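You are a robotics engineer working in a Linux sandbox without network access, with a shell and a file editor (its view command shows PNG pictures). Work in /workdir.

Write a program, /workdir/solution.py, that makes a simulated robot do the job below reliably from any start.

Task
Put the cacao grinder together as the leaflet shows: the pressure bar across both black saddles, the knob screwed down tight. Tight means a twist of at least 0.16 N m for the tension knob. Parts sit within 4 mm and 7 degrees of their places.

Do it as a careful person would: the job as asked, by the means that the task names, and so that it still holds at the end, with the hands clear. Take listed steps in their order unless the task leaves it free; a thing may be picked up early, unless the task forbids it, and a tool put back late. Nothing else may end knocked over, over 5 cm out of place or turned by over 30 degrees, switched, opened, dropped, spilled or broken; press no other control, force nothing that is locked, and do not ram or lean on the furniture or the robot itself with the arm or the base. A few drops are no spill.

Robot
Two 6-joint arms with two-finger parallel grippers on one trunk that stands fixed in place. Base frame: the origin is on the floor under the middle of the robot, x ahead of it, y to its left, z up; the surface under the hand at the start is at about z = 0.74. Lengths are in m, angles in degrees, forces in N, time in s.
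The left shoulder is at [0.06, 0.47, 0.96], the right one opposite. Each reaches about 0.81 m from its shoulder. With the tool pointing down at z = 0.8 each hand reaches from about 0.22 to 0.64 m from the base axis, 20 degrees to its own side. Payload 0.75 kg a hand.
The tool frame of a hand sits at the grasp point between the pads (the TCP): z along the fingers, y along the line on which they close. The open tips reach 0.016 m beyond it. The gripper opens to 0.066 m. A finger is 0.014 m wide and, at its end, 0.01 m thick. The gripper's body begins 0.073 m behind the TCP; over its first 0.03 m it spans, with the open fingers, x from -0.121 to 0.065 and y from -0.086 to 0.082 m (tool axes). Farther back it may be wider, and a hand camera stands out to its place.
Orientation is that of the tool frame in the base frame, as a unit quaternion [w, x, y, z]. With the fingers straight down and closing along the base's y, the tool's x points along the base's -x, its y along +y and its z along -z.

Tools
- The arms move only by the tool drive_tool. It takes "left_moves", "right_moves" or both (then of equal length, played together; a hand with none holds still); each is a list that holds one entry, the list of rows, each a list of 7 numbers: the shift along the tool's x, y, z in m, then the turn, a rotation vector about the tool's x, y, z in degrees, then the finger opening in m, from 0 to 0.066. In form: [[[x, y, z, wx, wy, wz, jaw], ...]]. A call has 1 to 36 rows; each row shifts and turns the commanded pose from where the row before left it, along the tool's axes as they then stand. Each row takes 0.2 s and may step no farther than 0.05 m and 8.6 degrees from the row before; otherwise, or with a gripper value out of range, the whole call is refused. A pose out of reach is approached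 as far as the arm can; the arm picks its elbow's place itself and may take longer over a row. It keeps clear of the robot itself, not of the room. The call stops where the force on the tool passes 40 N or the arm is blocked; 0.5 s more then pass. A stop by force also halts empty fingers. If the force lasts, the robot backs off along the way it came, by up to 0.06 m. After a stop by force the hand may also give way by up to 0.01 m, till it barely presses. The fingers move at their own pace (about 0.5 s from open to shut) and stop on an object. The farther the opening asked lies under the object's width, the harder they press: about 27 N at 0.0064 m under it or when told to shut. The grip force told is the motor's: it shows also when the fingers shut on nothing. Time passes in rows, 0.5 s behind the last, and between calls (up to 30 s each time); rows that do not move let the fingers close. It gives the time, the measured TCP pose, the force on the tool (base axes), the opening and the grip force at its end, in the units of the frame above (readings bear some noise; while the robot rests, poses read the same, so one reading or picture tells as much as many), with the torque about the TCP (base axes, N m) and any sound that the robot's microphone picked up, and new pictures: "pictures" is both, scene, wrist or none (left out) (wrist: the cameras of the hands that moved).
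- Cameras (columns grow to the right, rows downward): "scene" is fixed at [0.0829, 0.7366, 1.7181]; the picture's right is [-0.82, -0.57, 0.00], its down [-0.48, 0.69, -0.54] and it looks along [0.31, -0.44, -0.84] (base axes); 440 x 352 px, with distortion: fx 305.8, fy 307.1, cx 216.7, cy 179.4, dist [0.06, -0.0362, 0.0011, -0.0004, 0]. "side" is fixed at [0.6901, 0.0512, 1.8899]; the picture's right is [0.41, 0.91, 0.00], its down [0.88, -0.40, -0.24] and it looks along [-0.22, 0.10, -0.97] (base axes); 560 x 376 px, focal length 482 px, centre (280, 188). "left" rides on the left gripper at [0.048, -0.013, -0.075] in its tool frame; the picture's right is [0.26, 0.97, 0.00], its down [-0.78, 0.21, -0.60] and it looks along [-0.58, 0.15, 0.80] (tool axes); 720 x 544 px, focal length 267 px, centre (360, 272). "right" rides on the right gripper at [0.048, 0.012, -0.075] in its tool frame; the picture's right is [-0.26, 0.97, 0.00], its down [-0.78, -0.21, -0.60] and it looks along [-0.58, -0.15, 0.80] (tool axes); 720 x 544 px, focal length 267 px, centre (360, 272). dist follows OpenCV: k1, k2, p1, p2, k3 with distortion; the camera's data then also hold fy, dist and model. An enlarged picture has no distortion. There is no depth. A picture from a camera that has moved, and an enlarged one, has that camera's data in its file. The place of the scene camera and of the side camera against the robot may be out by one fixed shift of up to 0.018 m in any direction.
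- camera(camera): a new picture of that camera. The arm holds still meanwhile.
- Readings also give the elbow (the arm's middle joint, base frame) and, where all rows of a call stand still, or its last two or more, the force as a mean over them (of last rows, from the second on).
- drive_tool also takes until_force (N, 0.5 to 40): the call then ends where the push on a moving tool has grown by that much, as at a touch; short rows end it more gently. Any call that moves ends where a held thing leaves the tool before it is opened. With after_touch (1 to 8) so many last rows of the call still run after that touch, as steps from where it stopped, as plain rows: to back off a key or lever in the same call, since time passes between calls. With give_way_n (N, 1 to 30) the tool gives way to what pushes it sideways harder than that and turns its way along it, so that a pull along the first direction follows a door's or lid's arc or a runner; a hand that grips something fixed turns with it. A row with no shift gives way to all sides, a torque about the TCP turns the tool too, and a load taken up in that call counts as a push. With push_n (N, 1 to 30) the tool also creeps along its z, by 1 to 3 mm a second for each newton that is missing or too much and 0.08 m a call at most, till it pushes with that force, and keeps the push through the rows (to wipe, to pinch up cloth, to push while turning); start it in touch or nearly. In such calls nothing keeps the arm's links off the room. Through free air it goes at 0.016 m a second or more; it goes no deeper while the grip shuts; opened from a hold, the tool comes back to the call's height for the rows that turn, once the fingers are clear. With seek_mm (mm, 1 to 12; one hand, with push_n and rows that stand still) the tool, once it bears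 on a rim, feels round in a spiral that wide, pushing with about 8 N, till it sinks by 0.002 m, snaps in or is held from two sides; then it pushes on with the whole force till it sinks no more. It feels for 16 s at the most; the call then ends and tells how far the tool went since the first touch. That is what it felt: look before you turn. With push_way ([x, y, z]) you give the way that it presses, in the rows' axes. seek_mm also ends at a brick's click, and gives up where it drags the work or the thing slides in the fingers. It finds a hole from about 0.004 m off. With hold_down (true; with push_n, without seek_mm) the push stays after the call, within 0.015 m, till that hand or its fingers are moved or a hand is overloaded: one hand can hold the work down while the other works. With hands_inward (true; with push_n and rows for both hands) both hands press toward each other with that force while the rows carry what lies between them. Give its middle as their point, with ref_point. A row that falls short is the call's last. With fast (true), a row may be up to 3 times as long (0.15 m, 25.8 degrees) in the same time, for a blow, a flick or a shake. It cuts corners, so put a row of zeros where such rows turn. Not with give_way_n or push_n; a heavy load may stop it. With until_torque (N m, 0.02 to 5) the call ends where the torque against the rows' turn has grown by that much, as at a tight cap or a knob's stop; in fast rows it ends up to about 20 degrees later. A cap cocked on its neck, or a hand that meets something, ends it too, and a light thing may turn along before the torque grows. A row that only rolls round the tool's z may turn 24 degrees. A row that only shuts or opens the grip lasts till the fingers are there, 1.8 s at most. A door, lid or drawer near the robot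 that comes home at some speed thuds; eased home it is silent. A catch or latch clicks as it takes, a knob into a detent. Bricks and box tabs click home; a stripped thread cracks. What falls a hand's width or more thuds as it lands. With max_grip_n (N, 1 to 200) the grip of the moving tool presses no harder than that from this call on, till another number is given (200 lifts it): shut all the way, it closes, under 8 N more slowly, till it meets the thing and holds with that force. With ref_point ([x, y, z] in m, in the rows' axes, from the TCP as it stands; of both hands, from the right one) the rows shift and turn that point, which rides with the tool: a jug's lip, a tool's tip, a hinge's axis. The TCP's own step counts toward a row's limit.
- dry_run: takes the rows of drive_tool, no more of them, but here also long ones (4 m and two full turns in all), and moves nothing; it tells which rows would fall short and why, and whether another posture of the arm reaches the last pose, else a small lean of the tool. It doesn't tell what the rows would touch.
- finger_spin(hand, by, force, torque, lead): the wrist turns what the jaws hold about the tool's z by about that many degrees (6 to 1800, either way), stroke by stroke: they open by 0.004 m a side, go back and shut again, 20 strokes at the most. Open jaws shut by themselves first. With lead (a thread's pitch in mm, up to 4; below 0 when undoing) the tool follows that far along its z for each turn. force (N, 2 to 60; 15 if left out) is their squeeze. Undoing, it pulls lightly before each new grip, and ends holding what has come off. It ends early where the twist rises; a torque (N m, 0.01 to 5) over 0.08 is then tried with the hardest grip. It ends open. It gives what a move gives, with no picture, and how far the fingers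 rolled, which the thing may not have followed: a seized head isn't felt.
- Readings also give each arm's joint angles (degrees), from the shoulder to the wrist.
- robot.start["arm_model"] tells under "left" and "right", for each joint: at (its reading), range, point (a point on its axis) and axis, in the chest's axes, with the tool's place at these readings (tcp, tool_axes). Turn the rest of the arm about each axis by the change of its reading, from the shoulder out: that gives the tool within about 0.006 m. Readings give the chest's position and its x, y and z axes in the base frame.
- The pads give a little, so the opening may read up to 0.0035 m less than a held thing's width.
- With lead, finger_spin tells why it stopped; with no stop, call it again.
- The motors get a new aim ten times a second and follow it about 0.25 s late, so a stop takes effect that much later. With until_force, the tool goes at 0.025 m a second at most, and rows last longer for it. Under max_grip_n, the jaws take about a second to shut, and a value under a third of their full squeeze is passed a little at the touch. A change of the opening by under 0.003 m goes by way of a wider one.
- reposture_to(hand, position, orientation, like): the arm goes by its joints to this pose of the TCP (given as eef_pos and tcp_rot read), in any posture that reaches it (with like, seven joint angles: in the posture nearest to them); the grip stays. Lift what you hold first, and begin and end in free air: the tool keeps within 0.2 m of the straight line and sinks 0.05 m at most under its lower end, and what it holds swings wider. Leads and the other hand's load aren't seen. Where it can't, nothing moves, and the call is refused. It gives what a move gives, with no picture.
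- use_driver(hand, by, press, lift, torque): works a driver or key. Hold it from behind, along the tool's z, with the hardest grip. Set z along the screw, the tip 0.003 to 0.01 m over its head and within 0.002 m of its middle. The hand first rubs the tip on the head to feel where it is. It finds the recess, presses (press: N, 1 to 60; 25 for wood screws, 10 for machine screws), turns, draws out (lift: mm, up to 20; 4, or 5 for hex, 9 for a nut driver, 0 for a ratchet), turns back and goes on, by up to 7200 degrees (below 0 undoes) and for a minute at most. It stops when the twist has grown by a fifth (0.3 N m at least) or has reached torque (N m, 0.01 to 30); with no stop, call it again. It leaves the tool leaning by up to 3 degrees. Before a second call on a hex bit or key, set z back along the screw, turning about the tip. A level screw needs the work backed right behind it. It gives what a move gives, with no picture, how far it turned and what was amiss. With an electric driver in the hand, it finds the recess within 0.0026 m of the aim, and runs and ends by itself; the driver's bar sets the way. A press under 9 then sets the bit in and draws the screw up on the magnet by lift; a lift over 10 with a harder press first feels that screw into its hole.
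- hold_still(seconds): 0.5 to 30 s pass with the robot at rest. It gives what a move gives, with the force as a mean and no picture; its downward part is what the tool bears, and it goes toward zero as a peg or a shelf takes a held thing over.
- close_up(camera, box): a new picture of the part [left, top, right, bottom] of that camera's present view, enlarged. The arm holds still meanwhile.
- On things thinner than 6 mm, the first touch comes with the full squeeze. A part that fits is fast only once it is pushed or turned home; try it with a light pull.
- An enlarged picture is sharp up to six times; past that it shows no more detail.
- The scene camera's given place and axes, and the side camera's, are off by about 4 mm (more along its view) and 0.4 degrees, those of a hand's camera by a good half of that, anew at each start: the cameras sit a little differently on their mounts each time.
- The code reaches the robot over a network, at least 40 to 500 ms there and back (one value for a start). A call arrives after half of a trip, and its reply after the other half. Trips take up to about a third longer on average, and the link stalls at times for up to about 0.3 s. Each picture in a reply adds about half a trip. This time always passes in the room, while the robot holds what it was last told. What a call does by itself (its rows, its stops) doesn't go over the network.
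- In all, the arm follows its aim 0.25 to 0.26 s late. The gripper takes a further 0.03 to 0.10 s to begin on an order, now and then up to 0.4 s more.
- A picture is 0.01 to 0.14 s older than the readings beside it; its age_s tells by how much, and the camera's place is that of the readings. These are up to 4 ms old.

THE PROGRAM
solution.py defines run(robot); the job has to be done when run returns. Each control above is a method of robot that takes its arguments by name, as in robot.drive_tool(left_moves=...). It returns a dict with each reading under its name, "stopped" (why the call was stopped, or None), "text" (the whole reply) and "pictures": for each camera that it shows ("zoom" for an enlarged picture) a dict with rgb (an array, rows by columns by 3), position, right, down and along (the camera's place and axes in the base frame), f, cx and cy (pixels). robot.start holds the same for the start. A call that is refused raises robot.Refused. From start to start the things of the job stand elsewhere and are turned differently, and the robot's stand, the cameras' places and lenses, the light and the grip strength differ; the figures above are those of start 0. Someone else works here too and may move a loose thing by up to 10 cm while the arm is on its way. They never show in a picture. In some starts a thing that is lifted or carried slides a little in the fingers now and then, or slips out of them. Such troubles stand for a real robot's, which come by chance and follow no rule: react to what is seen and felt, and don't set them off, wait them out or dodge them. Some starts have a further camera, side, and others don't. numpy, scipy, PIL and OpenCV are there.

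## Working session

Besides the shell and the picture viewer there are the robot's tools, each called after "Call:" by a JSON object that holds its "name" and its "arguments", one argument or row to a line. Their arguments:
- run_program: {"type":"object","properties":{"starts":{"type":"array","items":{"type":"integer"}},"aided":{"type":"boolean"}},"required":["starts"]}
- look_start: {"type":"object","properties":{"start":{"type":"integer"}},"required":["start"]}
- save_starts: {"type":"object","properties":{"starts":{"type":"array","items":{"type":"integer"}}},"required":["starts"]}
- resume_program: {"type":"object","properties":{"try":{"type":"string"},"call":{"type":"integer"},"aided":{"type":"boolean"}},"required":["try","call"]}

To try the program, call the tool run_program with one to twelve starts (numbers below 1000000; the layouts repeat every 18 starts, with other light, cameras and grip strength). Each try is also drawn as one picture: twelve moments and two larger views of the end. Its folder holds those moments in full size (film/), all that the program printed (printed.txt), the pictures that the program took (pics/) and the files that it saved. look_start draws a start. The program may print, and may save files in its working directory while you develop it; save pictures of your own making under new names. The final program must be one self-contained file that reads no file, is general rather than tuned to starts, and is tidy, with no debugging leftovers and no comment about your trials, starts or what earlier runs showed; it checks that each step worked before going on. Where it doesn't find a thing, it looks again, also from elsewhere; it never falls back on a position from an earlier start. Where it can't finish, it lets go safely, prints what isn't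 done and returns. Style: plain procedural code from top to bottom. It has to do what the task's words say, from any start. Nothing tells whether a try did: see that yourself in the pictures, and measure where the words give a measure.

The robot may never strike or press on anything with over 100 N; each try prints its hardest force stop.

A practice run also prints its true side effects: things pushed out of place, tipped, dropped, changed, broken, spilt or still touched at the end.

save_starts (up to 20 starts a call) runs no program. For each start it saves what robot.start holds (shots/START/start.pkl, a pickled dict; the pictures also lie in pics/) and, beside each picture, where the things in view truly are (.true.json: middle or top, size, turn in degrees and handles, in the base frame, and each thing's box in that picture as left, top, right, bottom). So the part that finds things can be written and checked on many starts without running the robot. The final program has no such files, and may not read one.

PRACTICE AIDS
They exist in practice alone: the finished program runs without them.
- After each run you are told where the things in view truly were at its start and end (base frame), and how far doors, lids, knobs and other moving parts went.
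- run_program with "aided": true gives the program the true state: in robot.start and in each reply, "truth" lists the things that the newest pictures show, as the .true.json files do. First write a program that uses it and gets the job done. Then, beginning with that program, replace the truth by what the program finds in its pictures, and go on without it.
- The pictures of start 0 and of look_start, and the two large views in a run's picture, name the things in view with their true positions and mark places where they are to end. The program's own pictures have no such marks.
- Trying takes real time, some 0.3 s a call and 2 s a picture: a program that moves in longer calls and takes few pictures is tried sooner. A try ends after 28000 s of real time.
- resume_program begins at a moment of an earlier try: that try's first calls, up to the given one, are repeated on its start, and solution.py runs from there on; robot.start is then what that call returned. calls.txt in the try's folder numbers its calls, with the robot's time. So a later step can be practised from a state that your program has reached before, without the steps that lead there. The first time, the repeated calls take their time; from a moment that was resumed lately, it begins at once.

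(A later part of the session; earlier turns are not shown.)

View /workdir/runs/055_start203/film.png

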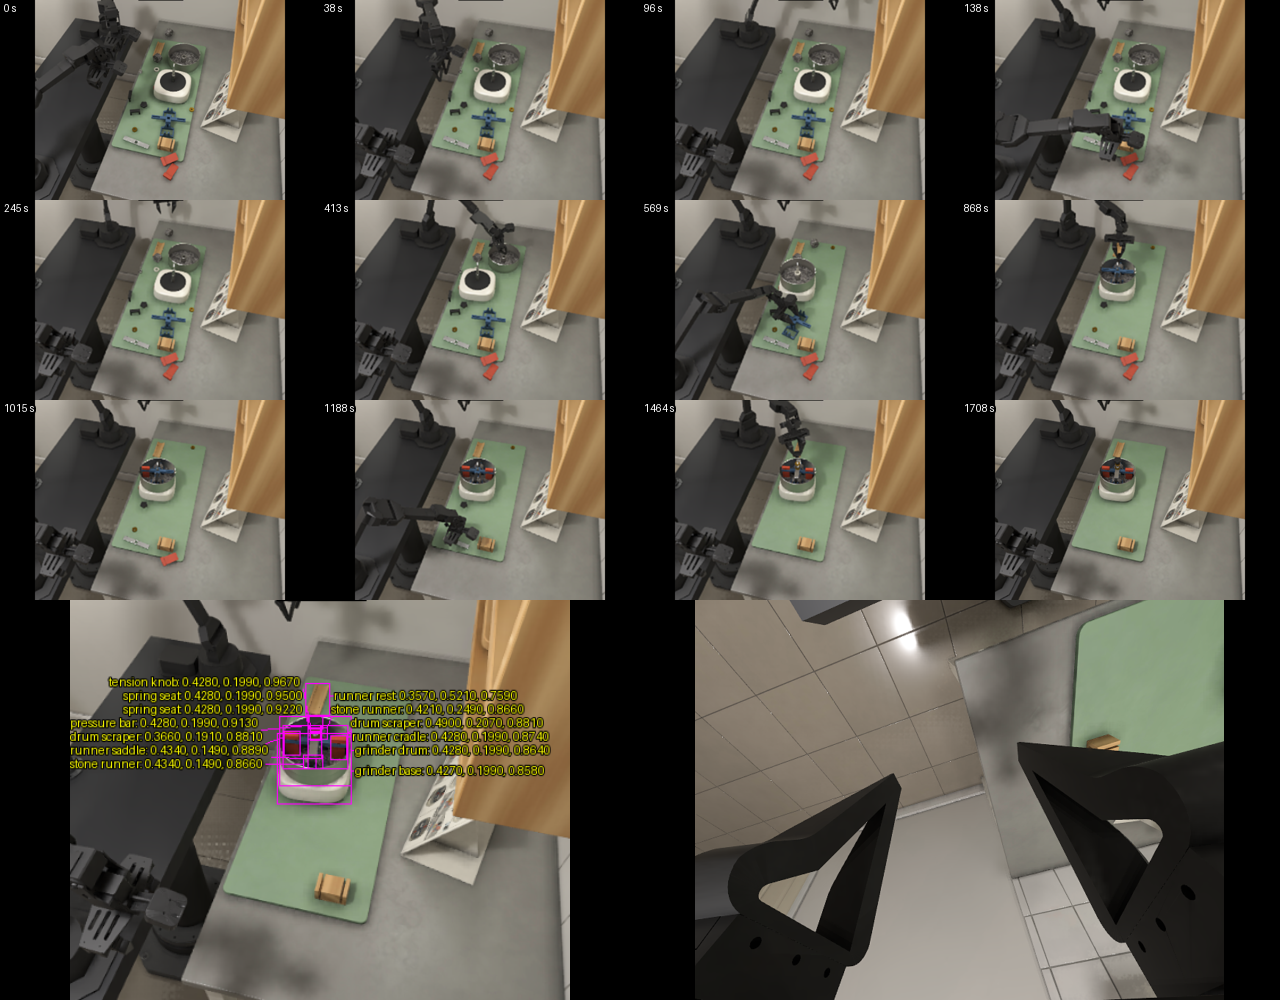

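View /workdir/runs/056_start205/film.png

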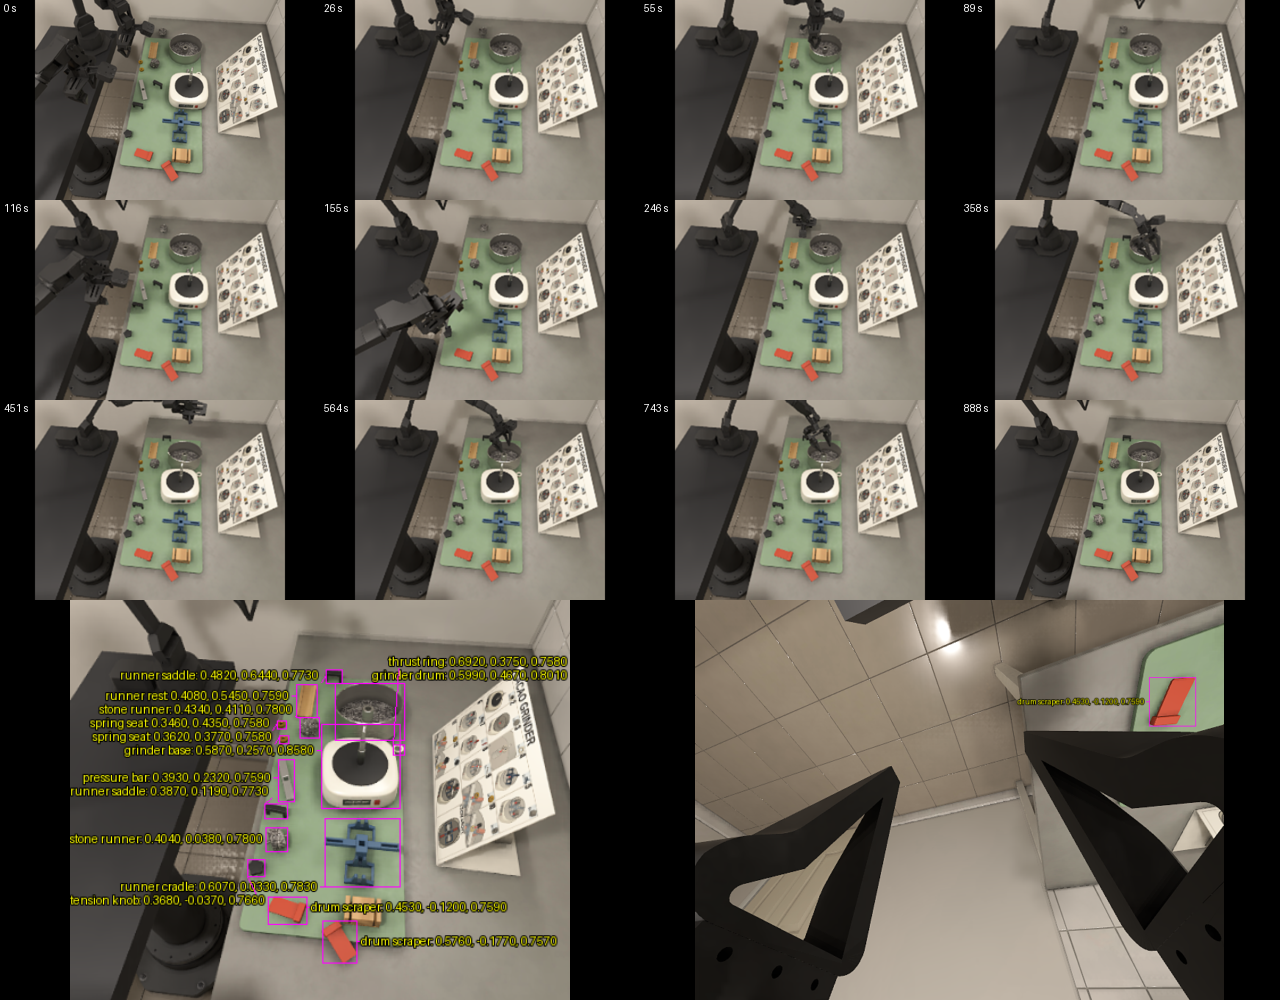

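```bash
cd /workdir; cat src/p7_plan.py | sed -n 1,500p
```

```text
# ---------------------------------------------------------------- room for the hand
# The room is a stack of height maps with 1 mm cells, in which everything is grown by each of the clearances.

MAP_CORNER, MAP_SIZE = np.array([0.08, -0.62]), np.array([840, 1680])
CLEARANCES = (20, 12, 8, 5, 3, 2, 1, 0, -1)
CRAMP = dict(zip(CLEARANCES, (0, 0.05, 0.2, 0.6, 1.6, 3.5, 8, 18, np.inf)))
SPARE = 9 * MM


def cells(points):
    return ((points[..., :2] - MAP_CORNER) / MM).astype(np.int32).clip(0, MAP_SIZE - 1)


def top_view(thing):
    """The map's cells around the thing, and its height in each, in tenths of a mm."""
    if "top" not in thing or thing["top"][0] is not thing["pose"]:
        rims = carry(thing["pose"], thing["shape"]["edges"][:, :3])
        low, high = cells(rims.min(0)), cells(rims.max(0)) + 1
        eye = middle(thing) + 200 * UP
        spots = (np.stack(np.mgrid[low[0]:high[0], low[1]:high[1]], -1) + 0.5) * MM + MAP_CORNER
        rays = np.dstack([spots, 0 * spots[..., 0]]).reshape(-1, 3) - eye
        depth = [first_hit(thing["shape"], thing["pose"], eye, part) for part in np.array_split(rays, len(rays) // 4000 + 1)]
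        heights = eye[2] * (1 - np.concatenate(depth).clip(0, 1)).reshape(spots.shape[:2])
        np.maximum.at(heights, tuple((cells(rims) - low).T), rims[:, 2])
        thing["top"] = thing["pose"], np.s_[low[0]:high[0], low[1]:high[1]], np.uint16(heights * 1e4)
    return thing["top"][1:]


def make_room(things, without=()):
    """The room among the things. The robot's stand and what lies well beyond the board count as taken."""
    board = named(things, "board")[0]
    corners = board["shape"]["corners"] - 2 * MM * np.sign(board["shape"]["corners"])
    outline = cv2.convexHull(cells(carry(board["pose"], corners))[:, ::-1].copy())
    surface = cv2.fillConvexPoly(np.full(MAP_SIZE, TABLE * 1e4, np.uint16), outline, BOARD_TOP * 1e4)
    tops = np.zeros(MAP_SIZE, np.uint16)
    for thing in things:
        if thing is not board and not any(thing is other for other in without):
            area, heights = top_view(thing)
            tops[area] = np.maximum(tops[area], heights)
    tops[:cells(np.array([0.2, 0]))[0]] = 8350
    tops[:, outline[..., 0].max() + 190:] = tops[outline[..., 1].max() + 170:] = 20000
    room = [np.maximum(tops, cv2.erode(surface, np.ones((3, 3))) + 5).ravel()]
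    for margin, less in zip(CLEARANCES[-3::-1], CLEARANCES[-2::-1]):
        kernel = cv2.getStructuringElement(cv2.MORPH_ELLIPSE * (margin != 2), (2 * (margin - less) + 1,) * 2)
        tops, surface = cv2.dilate(tops, kernel), cv2.dilate(surface, kernel) if margin <= 5 else surface
        room.insert(0, np.maximum(tops + 7 * margin, surface + 12).ravel())
    return room


def clearance(room, points):
    """The clearance in mm of each set of points: 0 if they graze something, -1 if they lie inside it."""
    result = np.full(len(points), CLEARANCES[0])
    owner, where = np.repeat(np.arange(len(points)), points.shape[1]), cells(points).reshape(-1, 2)
    where, height = where[:, 0] * MAP_SIZE[1] + where[:, 1], points[..., 2].ravel() * 1e4
    for level, less in zip(room, CLEARANCES[1:]):
        hit = np.flatnonzero(height < level[where])
        owner, where, height = owner[hit], where[hit], height[hit]
        result[owner] = less
    return result


def skin(solids, spacing):
    """Points spread over the edges and faces of the solids."""
    points = []
    for solid in solids:
        rims = solid["edges"][:, :3]
        grid = np.meshgrid(*[np.linspace(a, b, int((b - a) / spacing) + 2) for a, b in zip(rims.min(0), rims.max(0))])
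        grid = np.stack(grid, -1).reshape(-1, 3)
        points += [solid["corners"], rims, grid[np.abs(depth_inside(solid, grid) - 0.3 * spacing) < 0.31 * spacing]]
    points = np.vstack(points)
    return np.float32(points[np.unique(np.round(points / spacing), axis=0, return_index=True)[1]])


def hand_skin():
    """Points on the shut hand, and by what share of the opening each moves along y."""
    grown = [hull((solid["corners"] + 4 * MM * np.sign(solid["corners"] - solid["corners"].mean(0))) / MM) for solid in HAND_BODY]
    palm = skin(grown[:3], 6 * MM)
    palm = palm[(palm[:, 2] > np.where(palm[:, 0] < -0.034, -0.09, -0.072)) & (np.abs(palm[:, 1]) < 0.04)]
    parts = [(palm, 0), (skin(grown[:5], 14 * MM), 0), (skin(grown[5:], 24 * MM), 0)]
    for side in (1, -1):
        fine, coarse = skin(finger(side, 0)[:1], 3 * MM), skin(finger(side, 0), 8 * MM)
        corners = finger(side, 0)[0]["corners"]
        parts += [(points, side / 2) for points in (fine[fine[:, 2] > 0], coarse[coarse[:, 2] <= 0], corners)]
    shares = np.concatenate([[share] * len(points) for points, share in parts])
    return np.float32(np.vstack([points for points, _ in parts])), shares


HAND_POINTS, HAND_SHARES = hand_skin()


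@functools.cache
def hand_points(opening, shut=None):
    """Points on the hand at this opening (mm), and on the fingertips at a second one."""
    sets = [HAND_POINTS + np.outer(HAND_SHARES, [0, width * MM, 0]) for width in (opening, shut or opening)]
    return np.float32(np.vstack([sets[0], sets[1][HAND_POINTS[:, 2] > (0 if shut else 1)]]))


@functools.cache
def part_points(name):
    """Points on the part with its holes filled."""
    return skin([{**solid, "hole": None} for solid in SHAPES[name]["solids"]], max(4 * MM, SHAPES[name]["reach"] / 14))


def clearance_at(room, poses, points):
    poses = np.float32(poses)
    return np.concatenate([clearance(room, points @ part[:, :3, :3].transpose(0, 2, 1) + part[:, None, :3, 3])
                           for part in np.array_split(poses, len(poses) * len(points) // 200000 + 1)])


def forearm_clearance(room, arm, poses, q):
    """The clearance under the forearm, for tool poses and their joint angles."""
    heading, rise = np.radians(-arm["side"] * q[:, 0]), np.arctan2(UPPER_ARM[2], UPPER_ARM[0]) - np.radians(q[:, 1])
    out = np.stack([np.cos(heading), np.sin(heading), 0 * heading], 1)
    elbow = SHOULDER * [1, arm["side"], 1] + norm(UPPER_ARM) * (out * np.cos(rise)[:, None] + np.outer(np.sin(rise), UP))
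    line = np.linspace(elbow, poses[:, :3, 3] - HAND * poses[:, :3, 2], 12, axis=1)
    across = np.cross(out, UP)[:, None]
    return clearance(room, np.hstack([line - 0.042 * UP + k * across for k in (-0.026, 0, 0.026)]))


# ---------------------------------------------------------------- choosing grips
# A grip is the tool's pose in the part's frame. It is listed by its point of contact, the direction in which the
# fingers close, the part's width there, the least reach of the tips beyond the contact and a cost. Grips that cost
# MAKESHIFT or more only serve to fetch a part from an awkward place.

X, Y, Z = np.eye(3)
MAKESHIFT = 4
GRIPS = {
    "base": [((0, 0, 85), Y, 17.6, 9, 0)],
    "drum": [((0, 0, 43), Y, 31.5, 5, 0)],
    "ring": [((0, 0, 4), Y, 32, 1, 0), ((0, 0, 6), Y, 32, 1, 4)],
    "cradle": [((0, 0, 52), X, 45.5, 2.5, 0), ((16, 0, 52), Y, 25.8, 2.5, 1.5), ((0, 26, 53), X, 15.8, 2.5, 3)],
    "runner": [((0, 0, 0), Y, 52, 2.5, 0), ((0, 0, 8), Y, 52, 2.5, 2), ((17, 0, 0), Z, 32.6, 2.5, 1.5)],
    "saddle": [((0, 0, 32), Y, 15.8, 1, 0), ((14, 0, 32), Y, 15.8, 1, 1), ((0, 0, 32), X, 53.2, 1, 0.7),
               ((0, 0, 12), X, 53.2, 1, 4), ((0, 0, 32.2), Z, 11.5, 1, 4)],
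    "scraper": [((0, 0, 70), X, 42, 1, 0), ((0, 0, 70), Y, 13.6, 2.5, 0)]
               + [((0, 0, 70), rot(*skew) @ X, width, 1, 4 + (width - 42) / 4) for sign in (1, -1)
                  for skew, width in (((0, 20 * sign, 0), 45), ((0, 0, 17 * sign), 44), ((0, 0, 34 * sign), 46))]
               + [((0, 0, z), rot(y=skew) @ X, width, 1, 4 + abs(skew) / 20) for z in (20, 44)
                  for skew, width in ((0, 36.4), (20, 45), (-20, 45), (36, 57), (-36, 57))],
    "bar": [((0, 0, 5), Y, 22, 1, 0), ((22, 0, 5), Y, 22, 1, 0.6), ((50, 0, 5), Y, 22, 1, 4), ((22, 0, 5), Z, 10, 2.5, 4)],
    "seat": [((0, 0, 4), Y, 26, 1, 0), ((0, 0, 6), Y, 26, 1, 4)],
    "spring": [((0, 0, 10), Y, 18.4, 1, 0)],
    "knob": [((0, 0, 19), X, 37, 2.5, 0), ((0, 0, 6), Y, 19.8, 2.5, 4)],
}
# Where on the pad the contact lies: how far from its middle, how far from its tip, and at what cost.
TOUCHES = ((0, 9, 0), (0, 5, 0.15), (0, 2.5, 0.5), (0, 1, 1.2), (3.3, 1, 1.8), (-3.3, 1, 1.8))
PAD = np.array([3.4, 0, 16.4]) * MM
RELAY_COST = 5.0
STRETCH = (25, 40, 62), (3, 1.5, 0)  # elbow angles and their costs: a stretched arm moves in jerks
MASSES = {"drum": 0.93, "runner": 0.19, "cradle": 0.1}
LET_GO_ABOVE = {"drum": [4 * MM], "ring": [6 * MM], "runner": [0, 8 * MM]}  # where the shaft's tip would meet the palm
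# The tilts in which a part may be let go on the board, each with a cost and its period about the vertical.
LAY_DOWN = {
    "runner": [((0, 90, 0), 0, 180)], "cradle": [((0, 0, 0), 0, 180)], "bar": [((0, 0, 0), 0, 180), ((35, 0, 0), 4, 360)],
    "ring": [((0, 0, 0), 0, 1), ((30, 0, 0), 4, 360)], "seat": [((0, 0, 0), 0, 1), ((35, 0, 0), 4, 360)],
    "spring": [((0, 0, 0), 0, 1), ((15, 0, 0), 4, 360)], "knob": [((0, 0, 0), 0, 72), ((0, -90, 0), 1, 360)],
    "saddle": [((0, 0, 0), 0, 180), ((90, 0, 0), 0, 360), ((0, 90, 0), 1, 360), ((70, 0, 0), 4, 360)],
    "scraper": [((85.6, 0, 0), 0, 360), ((0, 87.5, 0), 1, 360), ((85.6, 0, 0), 4, 360), ((70, 0, 0), 5, 360)],
}


@functools.cache
def symmetries(name):
    period = {"cradle": 180, "saddle": 180, "scraper": 180, "bar": 180, "knob": 72}.get(name, 15)
    turns = [turn(z=yaw) for yaw in range(0, 360, period)]
    flip = nudge(np.r_[0, 0, 0, np.pi, 0, 0], SHAPES[name]["middle"])
    return np.array(turns + [T @ flip for T in turns if name in ("ring", "runner", "bar", "seat", "spring")])


@functools.cache
def grips_of(name):
    """The grips in which the hand touches the part only with its pads; those of a family are turned alike."""
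    found, shape = {}, SHAPES[name]
    angles = np.arange(0, 360, 15 if name == "drum" else 7.5)
    for (point, axis, width, least, cost), sign, angle in itertools.product(GRIPS[name], (1, -1), angles):
        family = hash((*axis.round(2) * sign, angle // 15))
        R = swing(Y, axis) @ rot(y=angle) @ rot(z=90 - 90 * sign)
        for aside, depth, extra in (touch for touch in TOUCHES if touch[1] >= least):
            grip = frame(R, np.array(point) * MM - R @ (PAD + np.array([aside, 0, -depth]) * MM))
            key = min(map(tuple, (np.round(symmetries(name) @ grip, 4) + 0.0).reshape(-1, 16).tolist()))
            if key not in found:
                points = carry(grip, hand_points(width + 2.4))
                points = points[norm(points - shape["middle"], axis=1) < shape["reach"] + MM]
                clear = all((depth_inside(solid, points) < -0.9 * MM).all() for solid in shape["solids"])
                found[key] = clear and (grip, width * MM, cost + extra, family, cost >= MAKESHIFT)
    return dict(zip(("pose", "width", "cost", "family", "makeshift"), map(np.array, zip(*filter(None, found.values())))))


def strain(q):
    """A cost for joint angles near their limits; infinite beyond them."""
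    margin = np.minimum(q - LOWEST, HIGHEST - q)
    return np.where(within_limits(q), (np.maximum(1 - np.nan_to_num(margin) / 12, 0) ** 2).sum(-1) * 3, np.inf)


def hold_costs(arms, room, name, grips, poses, lift, shunned=()):
    """For each pose of the part, each arm and each grip: the cost of holding it there and this much higher.

    Also gives which of the part's symmetries has that cost. A hand turned like a shunned one costs more."""
    turned, widths = symmetries(name)[:, None] @ grips["pose"], grips["width"]
    best, which = np.full((len(poses), len(arms), len(widths)), np.inf), np.zeros((len(poses), len(arms), len(widths)), int)
    for index, pose in enumerate(poses):
        downward = pose[2, :3] @ turned[..., :3, :3]
        twins, kinds = np.nonzero((downward[..., 2] < -0.3) & (np.abs(downward[..., 1]) < 0.55))
        tools = pose @ turned[twins, kinds]
        joints = [rough_joints(arm, tools) for arm in arms]
        lifted = [rough_joints(arm, shift(z=lift) @ tools) for arm in arms]
        costs = np.array([np.maximum(strain(low), strain(high)) for low, high in zip(joints, lifted)])
        costs += np.interp(tools[:, 2, 2], (-1, -0.69, -0.3), (0, 0.7, 9)) + 8 * tools[:, 2, 1] ** 2
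        costs += np.interp(np.nan_to_num(joints)[..., 2], *STRETCH)
        costs += sum(4 * ((tools * tool)[:, :3, :3].sum((1, 2)) > 2.85) for tool in shunned)
        for width in set(widths):
            own = np.flatnonzero((widths[kinds] == width) & np.isfinite(costs.min(0)))
            if len(own):
                points = hand_points(round((width + SPARE) / MM), round(width / MM))
                costs[:, own] += [CRAMP[free] for free in clearance_at(room, tools[own], points)]
        for k, (arm, q, cost) in enumerate(zip(arms, joints, costs)):
            own = np.flatnonzero(np.isfinite(cost))
            cost[own] += np.where(forearm_clearance(room, arm, tools[own], q[own]) < 20, np.inf, 0)
            ranking = own[np.argsort(-cost[own])]
            best[index, k, kinds[ranking]], which[index, k, kinds[ranking]] = cost[ranking], twins[ranking]
    return best, which


def pick_costs(arms, things, thing):
    """For each arm and each grip: the cost of taking the thing where it lies, and the symmetry for it."""
    name, room = thing["name"], make_room(things, [thing])
    lift = lift_to_clear(room, name, thing["pose"]) + 0.02
    costs, twins = hold_costs(arms, room, name, grips_of(name), [thing["pose"]], lift, thing.get("failed grips", ()))
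    return costs[0] + grips_of(name)["cost"], twins[0]


def lift_to_clear(room, name, pose):
    """How far the part must be raised from this pose to be above all that stands around it."""
    lifts = np.arange(0, 0.25, 2 * MM)
    return lifts[np.argmax(clearance_at(room, [shift(z=lift) @ pose for lift in lifts], part_points(name)) >= 3)]


def free_places(arms, room, board, name):
    """Poses, spread over the board, in which the part would stand clear of everything, and their costs."""
    shape, places, costs = SHAPES[name], [], []
    spots = np.stack(np.mgrid[-0.41:0.42:0.015, -0.17:0.18:0.015], -1).reshape(-1, 2)
    spots = carry(board["pose"], np.column_stack([spots, 0 * spots[:, 0]]))
    around = np.float32([(r * np.cos(a), r * np.sin(a), 0.01) for r in (0.03, 0.05, 0.08) for a in np.arange(12) * np.pi / 6])
    roomy = np.mean([clearance(room, spots[:, None] + step) for step in around[:, None]], axis=0)
    far = np.max([norm(spots - SHOULDER * [1, arm["side"], 1], axis=1) for arm in arms], axis=0)
    roomy -= 40 * np.maximum(far - 0.65, 0).clip(0, 0.1)
    for tilt, cost, period in LAY_DOWN[name]:
        for yaw in range(0, period, 15 if name == "cradle" else 30):
            height, count = (BOARD_TOP, 14) if cost < MAKESHIFT else (BOARD_TOP + 4 * MM, 5)
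            poses = np.repeat([resting(shape, rot(z=yaw) @ rot(*tilt), (0, 0), height)], len(spots), 0)
            outline = carry(poses[0], shape["corners"])
< truncated lines 254-256 >
...at(room, shift(z=1.5 * MM) @ poses, part_points(name)[::3])
            good = (free >= 8) & ((surface_at(board, outline) == BOARD_TOP).mean(1) > (0.6 if name == "cradle" else 0.99))
            chosen, apart = [], 0.025 if name == "cradle" else 0.05
            for i in np.argsort(-free - roomy, kind="stable"):
                if good[i] and (not chosen or norm(spots[chosen] - spots[i], axis=1).min() > apart):
                    chosen.append(i)
            places += list(poses[chosen[:count]])
            costs += [cost] * len(chosen[:count])
    return places, np.array(costs)


def best_of_families(grips, costs):
    """The forty cheapest grips, one of a family."""
    ranking = np.argsort(costs)[:np.isfinite(costs).sum()]
    return ranking[np.sort(np.unique(grips["family"][ranking], return_index=True)[1])][:40]


def seat_costs(arms, things, thing, goals):
    """The poses in which the thing may be let go over the goals, how high each is, and the costs of holding it there."""
    name, grips, room = thing["name"], grips_of(thing["name"]), make_room(things, [thing])
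    drops = np.repeat(LET_GO_ABOVE.get(name, [0]), len(goals))
    targets = [shift(z=drop) @ goal for drop, goal in zip(drops, itertools.cycle(goals))]
    costs, twins = hold_costs(arms, room, name, grips, targets, lift_to_clear(room, name, targets[0]) + 0.012)
    costs[..., grips["makeshift"]] = np.inf
    if name == "knob":  # a slanting hand can turn it only a little way
        costs += np.interp(np.degrees(np.arccos(-grips["pose"][:, 2, 2].clip(-1, 1))), (0, 25, 45, 60), (0, 5, 16, 60))
    return targets, drops, costs + (drops - drops[0])[:, None, None] / (3 * MM), twins


def plan_move(arms, things, thing, later=None):
    """The best way to begin bringing the thing to its seat, directly or by way of the board.

    Given the things as they will stand later, it is only put within easy reach for then."""
    goals = seats(thing["name"], later or things)[0]
    if thing["name"] == "drum":
        return plan_drum(arms, things, thing, goals[0])
    name, grips = thing["name"], grips_of(thing["name"])
    pick, pick_twins = pick_costs(arms, things, thing)
    targets, drops, costs, twins = seat_costs(arms, later or things, thing, goals)
    onward = np.zeros(len(drops))
    if (later or (pick + costs).min() > RELAY_COST + 2) and np.isfinite(pick.min()) and np.isfinite(costs.min()):
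        used = np.unique(np.concatenate([best_of_families(grips, each) for each in (*pick, *(costs.min(0) + grips["cost"]))]))
        grips, room = {key: column[used] for key, column in grips.items()}, make_room(things + (later or []), [thing])
        places, lay = free_places(arms, room, named(things, "board")[0], name)
        more, more_twins = hold_costs(arms, room, name, grips, places, 0.03)
        pick, pick_twins, targets = pick[:, used], pick_twins[:, used], targets + places
        costs, twins = np.vstack([costs[..., used], more]), np.vstack([twins[..., used], more_twins])
        onward = np.r_[onward, np.full(len(places), np.inf)]
        for _ in range(3):
            again = (more + (costs + onward[:, None, None]).min(0) + grips["cost"]).min((1, 2), initial=np.inf)
            onward[len(drops):] = RELAY_COST + lay + np.where(lay < MAKESHIFT, again, again.min(initial=np.inf) + RELAY_COST)
        onward[:len(drops)] = np.inf if later else 0
    total = pick + costs + onward[:, None, None]
    target, k, kind = np.unravel_index(total.argmin(), total.shape)
    return {"cost": total.min(), "arm": arms[k], "thing": thing, "grip": grips["pose"][kind], "width": grips["width"][kind],
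            "from": thing["pose"] @ symmetries(name)[pick_twins[k, kind]], "final": target < len(drops),
            "to": targets[target] @ symmetries(name)[twins[target, k, kind]], "drop": drops[target] if target < len(drops) else 0}


def heavy_path(arm, start, places, hold):
    """Joint angles that take the drum, turned as at start, through the places, and its last pose; or None.

    The shoulder can't raise the drum far out. There the elbow works alone, and the slanting hand swings round the
    drum's axis to make up for the wrist's arc."""
    arm = {**arm, "load": MASSES["drum"]}
    way = np.sign(np.cross(places[0] - SHOULDER * [1, arm["side"], 1], (start @ inv(hold))[:3, 2])[2]) or 1
    turns = np.array([frame(rot(z=way * yaw) @ start[:3, :3]) for yaw in np.arange(0, 180, 0.5)])
    path, index, shoulder = [], 0, None
    for place in places:
        joints = rough_joints(arm, frame(p=place) @ turns @ inv(hold))
        if path and overloaded(arm, path[-1]):
            index = max(index - 16, 0)
            index += np.argmax(joints[index:, 1] > shoulder - 0.05)
            if not joints[index, 1] > shoulder - 0.05:
                return None
        if not within_limits(joints[index]):
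            return None
        shoulder = joints[index, 1]
        path.append(joints_for(arm, frame(p=place) @ turns[index] @ inv(hold)))
    return path, frame(p=places[-1]) @ turns[index]


def drum_places(room, start, goal):
    """The drum's way straight up from start and across, till it hangs above the goal."""
    top = goal[:3, 3] + (lift_to_clear(room, "drum", goal) + 0.012) * UP
    corner = np.r_[start[:2, 3], top[2]]
    return np.vstack([np.linspace(start[:3, 3], corner, 22), np.linspace(corner, top, 14)[1:]])


def plan_drum(arms, things, drum, goal):
    """The grip in which the drum is easiest to carry to the goal."""
    room, best, drop = make_room(things, [drum]), {"cost": np.inf, "thing": drum}, LET_GO_ABOVE["drum"][0]
    goal = shift(z=drop) @ goal
    places = drum_places(room, drum["pose"], goal)
    places = np.vstack([places, np.linspace(places[-1], goal[:3, 3], 14)[1:]])
    grips = zip(*(grips_of("drum")[key] for key in ("pose", "width", "cost")))
    for arm, (grip, width, cost), twin in itertools.product(arms, grips, symmetries("drum")):
        start = drum["pose"] @ twin
        if 20 < np.degrees(np.arccos(-grip[2, 2])) < 50 and within_limits(rough_joints(arm, start @ grip)):
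            path, end = heavy_path(arm, start, places, inv(grip)) or (None, None)
            if path:
                steps = np.abs(np.diff(path, axis=0))
                cost += strain(np.array(path)).max() + 3 * (1 + grip[2, 2]) + steps[:, 3:].sum() / 200 + steps.max() / 10
                cost += max(60 - min(q[2] for q in path), 0) / 12
                if cost < best["cost"]:
                    cost += CRAMP[clearance_at(room, [tool_pose(arm, q) for q in path], hand_points(41)).min()]
                if cost < best["cost"]:
                    best = {"cost": cost, "arm": arm, "thing": drum, "grip": grip, "width": width, "from": start,
                            "final": True, "to": end, "drop": drop}
    return best


def seats(name, things):
    """The poses in the grinder at which a part of this kind is still missing, and the thing that they ride on."""
    base = named(things, "base")[0]
    done = [thing for thing in things if thing.get("seated")]
    if name in ("runner", "saddle", "scraper"):
        carrier = named(done, "cradle")[0]
        spot = {"runner": shift(50.6 * MM, 0, 21.2 * MM) @ turn(y=90), "saddle": shift(50.6 * MM, 0, 25.2 * MM),
                "scraper": shift(0, 62.7 * MM, -3.2 * MM) @ turn(z=90)}[name]
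        poses = [carrier["pose"] @ turn(z=yaw) @ spot for yaw in (0, 180)]
        return [T for T in poses if all(gap(T, other["pose"])[0] > 0.05 for other in named(done, name))], carrier
    height = {"drum": 74, "ring": 124, "cradle": 91, "bar": 154, "seat": 164 + 28 * len(named(done, "seat")),
              "spring": 172, "knob": 208}[name]
    return [base["pose"] @ shift(z=height * MM) @ turn(z=yaw) for yaw in range(0, 72 if name == "knob" else 1, 18)], base


STEPS = ("drum", "ring", "cradle", "runner", "runner", "saddle", "saddle", "scraper", "scraper", "bar", "seat", "spring",
         "seat", "knob")


def loose(things, *names):
    return [thing for thing in named(things, *(names or STEPS)) if not thing.get("seated")]


def foreseen(things, name):
    """The things as they will stand when the first part of this kind is due."""
    for step in STEPS[:STEPS.index(name)]:
        for part in loose(things, step)[:1]:
            seated = {**part, "pose": seats(step, things)[0][0], "seated": True}
            things = [seated if thing is part else thing for thing in things]
    return things


def plan_fetch(arms, things):
    """The move for a part that is much easier to get at now than when it is due, or None."""
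    for thing in loose(things, "ring", *STEPS[3:]):
        later = foreseen(things, thing["name"])
        then = pick_costs(arms, later, thing)[0].min()
        if then > RELAY_COST + 3 and pick_costs(arms, things, thing)[0].min() < min(then - 3, 30):
            plan = plan_move(arms, things, thing, later)
            if np.isfinite(plan["cost"]):
                return plan
    return None


def hardship(arms, things, parts):
    """How hard it is to get at these parts, to reach the runners' seats and to work over the shaft."""
    later, runner = foreseen(things, "runner"), make_thing("runner", np.eye(4))
    costs = [seat_costs(arms, later, runner, [goal])[2].min() for goal in seats("runner", later)[0]]
    costs += [min(pick_costs(arms, each, part)[0].min() for each in (things, foreseen(things, part["name"]))) for part in parts]
    stretch = norm((named(things, "base")[0]["pose"][:3, 3] - SHOULDER)[:2])
    return np.minimum(costs, 100).sum() + 200 * max(stretch - 0.51, 0)


def plan_pull(arms, things):
    """Where to pull the base, if it bars the way to parts behind it or stands too far out.

    Gives the things as they will then stand, those that are in the way, and the tool's pose on the shaft or None."""
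    base, arm = named(things, "base")[0], arms[0]
    near = [part for part in loose(things, "ring", *STEPS[3:]) if norm(middle(part) - middle(base)) < 0.27]
    parts = [part for part in near if pick_costs(arms, things, part)[0].min() > 9]
    best, room = (hardship(arms, things, parts), (things, [], None)), make_room(things, [base])
    tools = (base["pose"] @ symmetries("base")[:, None] @ grips_of("base")["pose"]).reshape(-1, 4, 4)
    tools = tools[(np.abs(tools[:, 2, 2] + 0.58) < 0.14) & np.isfinite(strain(rough_joints(arm, tools)))]
    for distance, heading in itertools.product((0.045, 0.065, 0.085, 0.105), range(120, 211, 15)):
        if best[0] < 10 + 100 * distance:
            break
        way = rot(z=heading) @ X * distance
        steps = np.array([frame(p=share * way) for share in (0.25, 0.5, 0.75, 1)])
        hit = [thing for thing in all_but(things, base) if any(depth_inside(base["shape"]["solids"][0], carry(
            inv(step @ base["pose"]) @ thing["pose"], thing["shape"]["edges"][::5, :3])).max() > -5 * MM for step in steps)]
        if len(loose(hit, "ring", *STEPS[3:])) == len(hit):
            pulls = np.array([strain(rough_joints(arm, step @ tools)) + [CRAMP[free] for free in clearance_at(
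                room, step @ tools, hand_points(36))] for step in (np.eye(4), shift(z=0.04), steps[-1])]).max(0)
            pulls += 4 * (tools[:, :3, 1] @ unit(way)) ** 2 + 4 * np.maximum(tools[:, 2, 2] + 0.6, 0)
            later = [{**base, "pose": steps[-1] @ base["pose"]} if thing is base else thing for thing in things]
            cost = 10 + 100 * distance + 6 * len(hit) + pulls.min()
            if cost < best[0]:
                cost += hardship(arms, later, parts)
                if cost < best[0]:
                    best = cost, (later, hit, tools[pulls.argmin()])
    return best[1]


def pressing_poses(thing, board):
    """Poses of the shut hand in which its fingertips touch a level spot on top of the thing that doesn't overhang."""
    area, heights = top_view(thing)
    level = (heights > 0) & (heights - cv2.erode(heights, np.ones((7, 7)), borderValue=0) < 20)
    spots = np.argwhere(level[::6, ::6]) * 6
    points = np.column_stack([(spots + [area[0].start, area[1].start]) * MM + MAP_CORNER, heights[tuple(spots.T)] / 1e4])
    beneath = surface_at(board, points[:, None] + 4 * MM * np.array([X, -X, Y, -Y])).min(1)
    points = points[beneath >= surface_at(board, middle(thing))]
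    turns = np.array([frame(rot(z=heading) @ rot(y=-tilt) @ DOWN @ rot(z=spin)) for heading in range(-90, 91, 10)
                      for tilt in (15, 25, 35, 40, 45, 50) for spin in (-30, 0, 30, 150, 180, 210)])
    tips = PAD - np.outer(np.sign(turns[:, 2, 0]), 5 * MM * X)
    places = np.array([frame(p=point) for point in points]).reshape(-1, 1, 4, 4)
    return (places @ turns @ [frame(p=-tip) for tip in tips]).reshape(-1, 4, 4)


def pressing_costs(arm, room, tools):
    q = rough_joints(arm, tools)
    costs = strain(q) + np.interp(np.nan_to_num(q)[:, 2], *STRETCH) + 2 * tools[:, 2, 1] ** 2 + 2 * (1 + tools[:, 2, 2])
    own = np.flatnonzero(np.isfinite(costs))
    costs[own] += [CRAMP[free] for free in clearance_at(room, tools[own], hand_points(0))]
    return costs


def plan_drag(arms, things, thing):
    """How to draw a part that can't be gripped where it lies to a better place, with the fingertips pressed on it.

    Gives the arm, the tool's pose at the touch and the shifts along the way; or None."""
    name, room, board = thing["name"], make_room(things, [thing]), named(things, "board")[0]
    legs = [np.outer(np.arange(1, 5) / 100, rot(z=heading) @ X) for heading in range(0, 360, 15)]
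    ways = np.array([[frame(p=step) for step in (0 * X, *first, *first[-1] + second)] for first in legs
                     for second in legs[::2] + [0 * first] if first[0] @ second[0] > -1e-6])
    free = np.array([clearance_at(room, way @ shift(z=2 * MM) @ thing["pose"], part_points(name)) for way in ways])
    good = (free >= min(free[0, 0], 1)).all(1)
    ways, ends, best = ways[good], middle(thing) + ways[good, -1, :3, 3], (np.inf, None)
    grip_costs = hold_costs(arms, room, name, grips_of(name), ways[:, -1] @ thing["pose"], 0.03)[0] + grips_of(name)["cost"]
    way_costs = grip_costs.min((1, 2), initial=40) + 4 / (2 + free[good, 2:].min(1)) + 40 * norm(ends - middle(thing), axis=1)
    way_costs += 2 * (surface_at(board, ends) != surface_at(board, middle(thing)))
    tools = pressing_poses(thing, board)
    for arm in arms:
        touching = pressing_costs(arm, room, tools) + strain(rough_joints(arm, shift(z=0.03) @ tools))
        chosen = np.argsort(touching)[:np.isfinite(touching).sum()][:300]
        for way, cost in zip(ways, way_costs + 30 * norm((ends - SHOULDER * [1, arm["side"], 1])[:, :2], axis=1)):
            if len(chosen) and cost < best[0]:
                along = [pressing_costs(arm, room, step @ tools[chosen]) for step in way[2::2]]
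                costs = cost + np.mean([touching[chosen], *along], axis=0)
                best = min(best, (costs.min(), (arm, tools[chosen[costs.argmin()]], way)), key=lambda pair: pair[0])
    return best[1]
```

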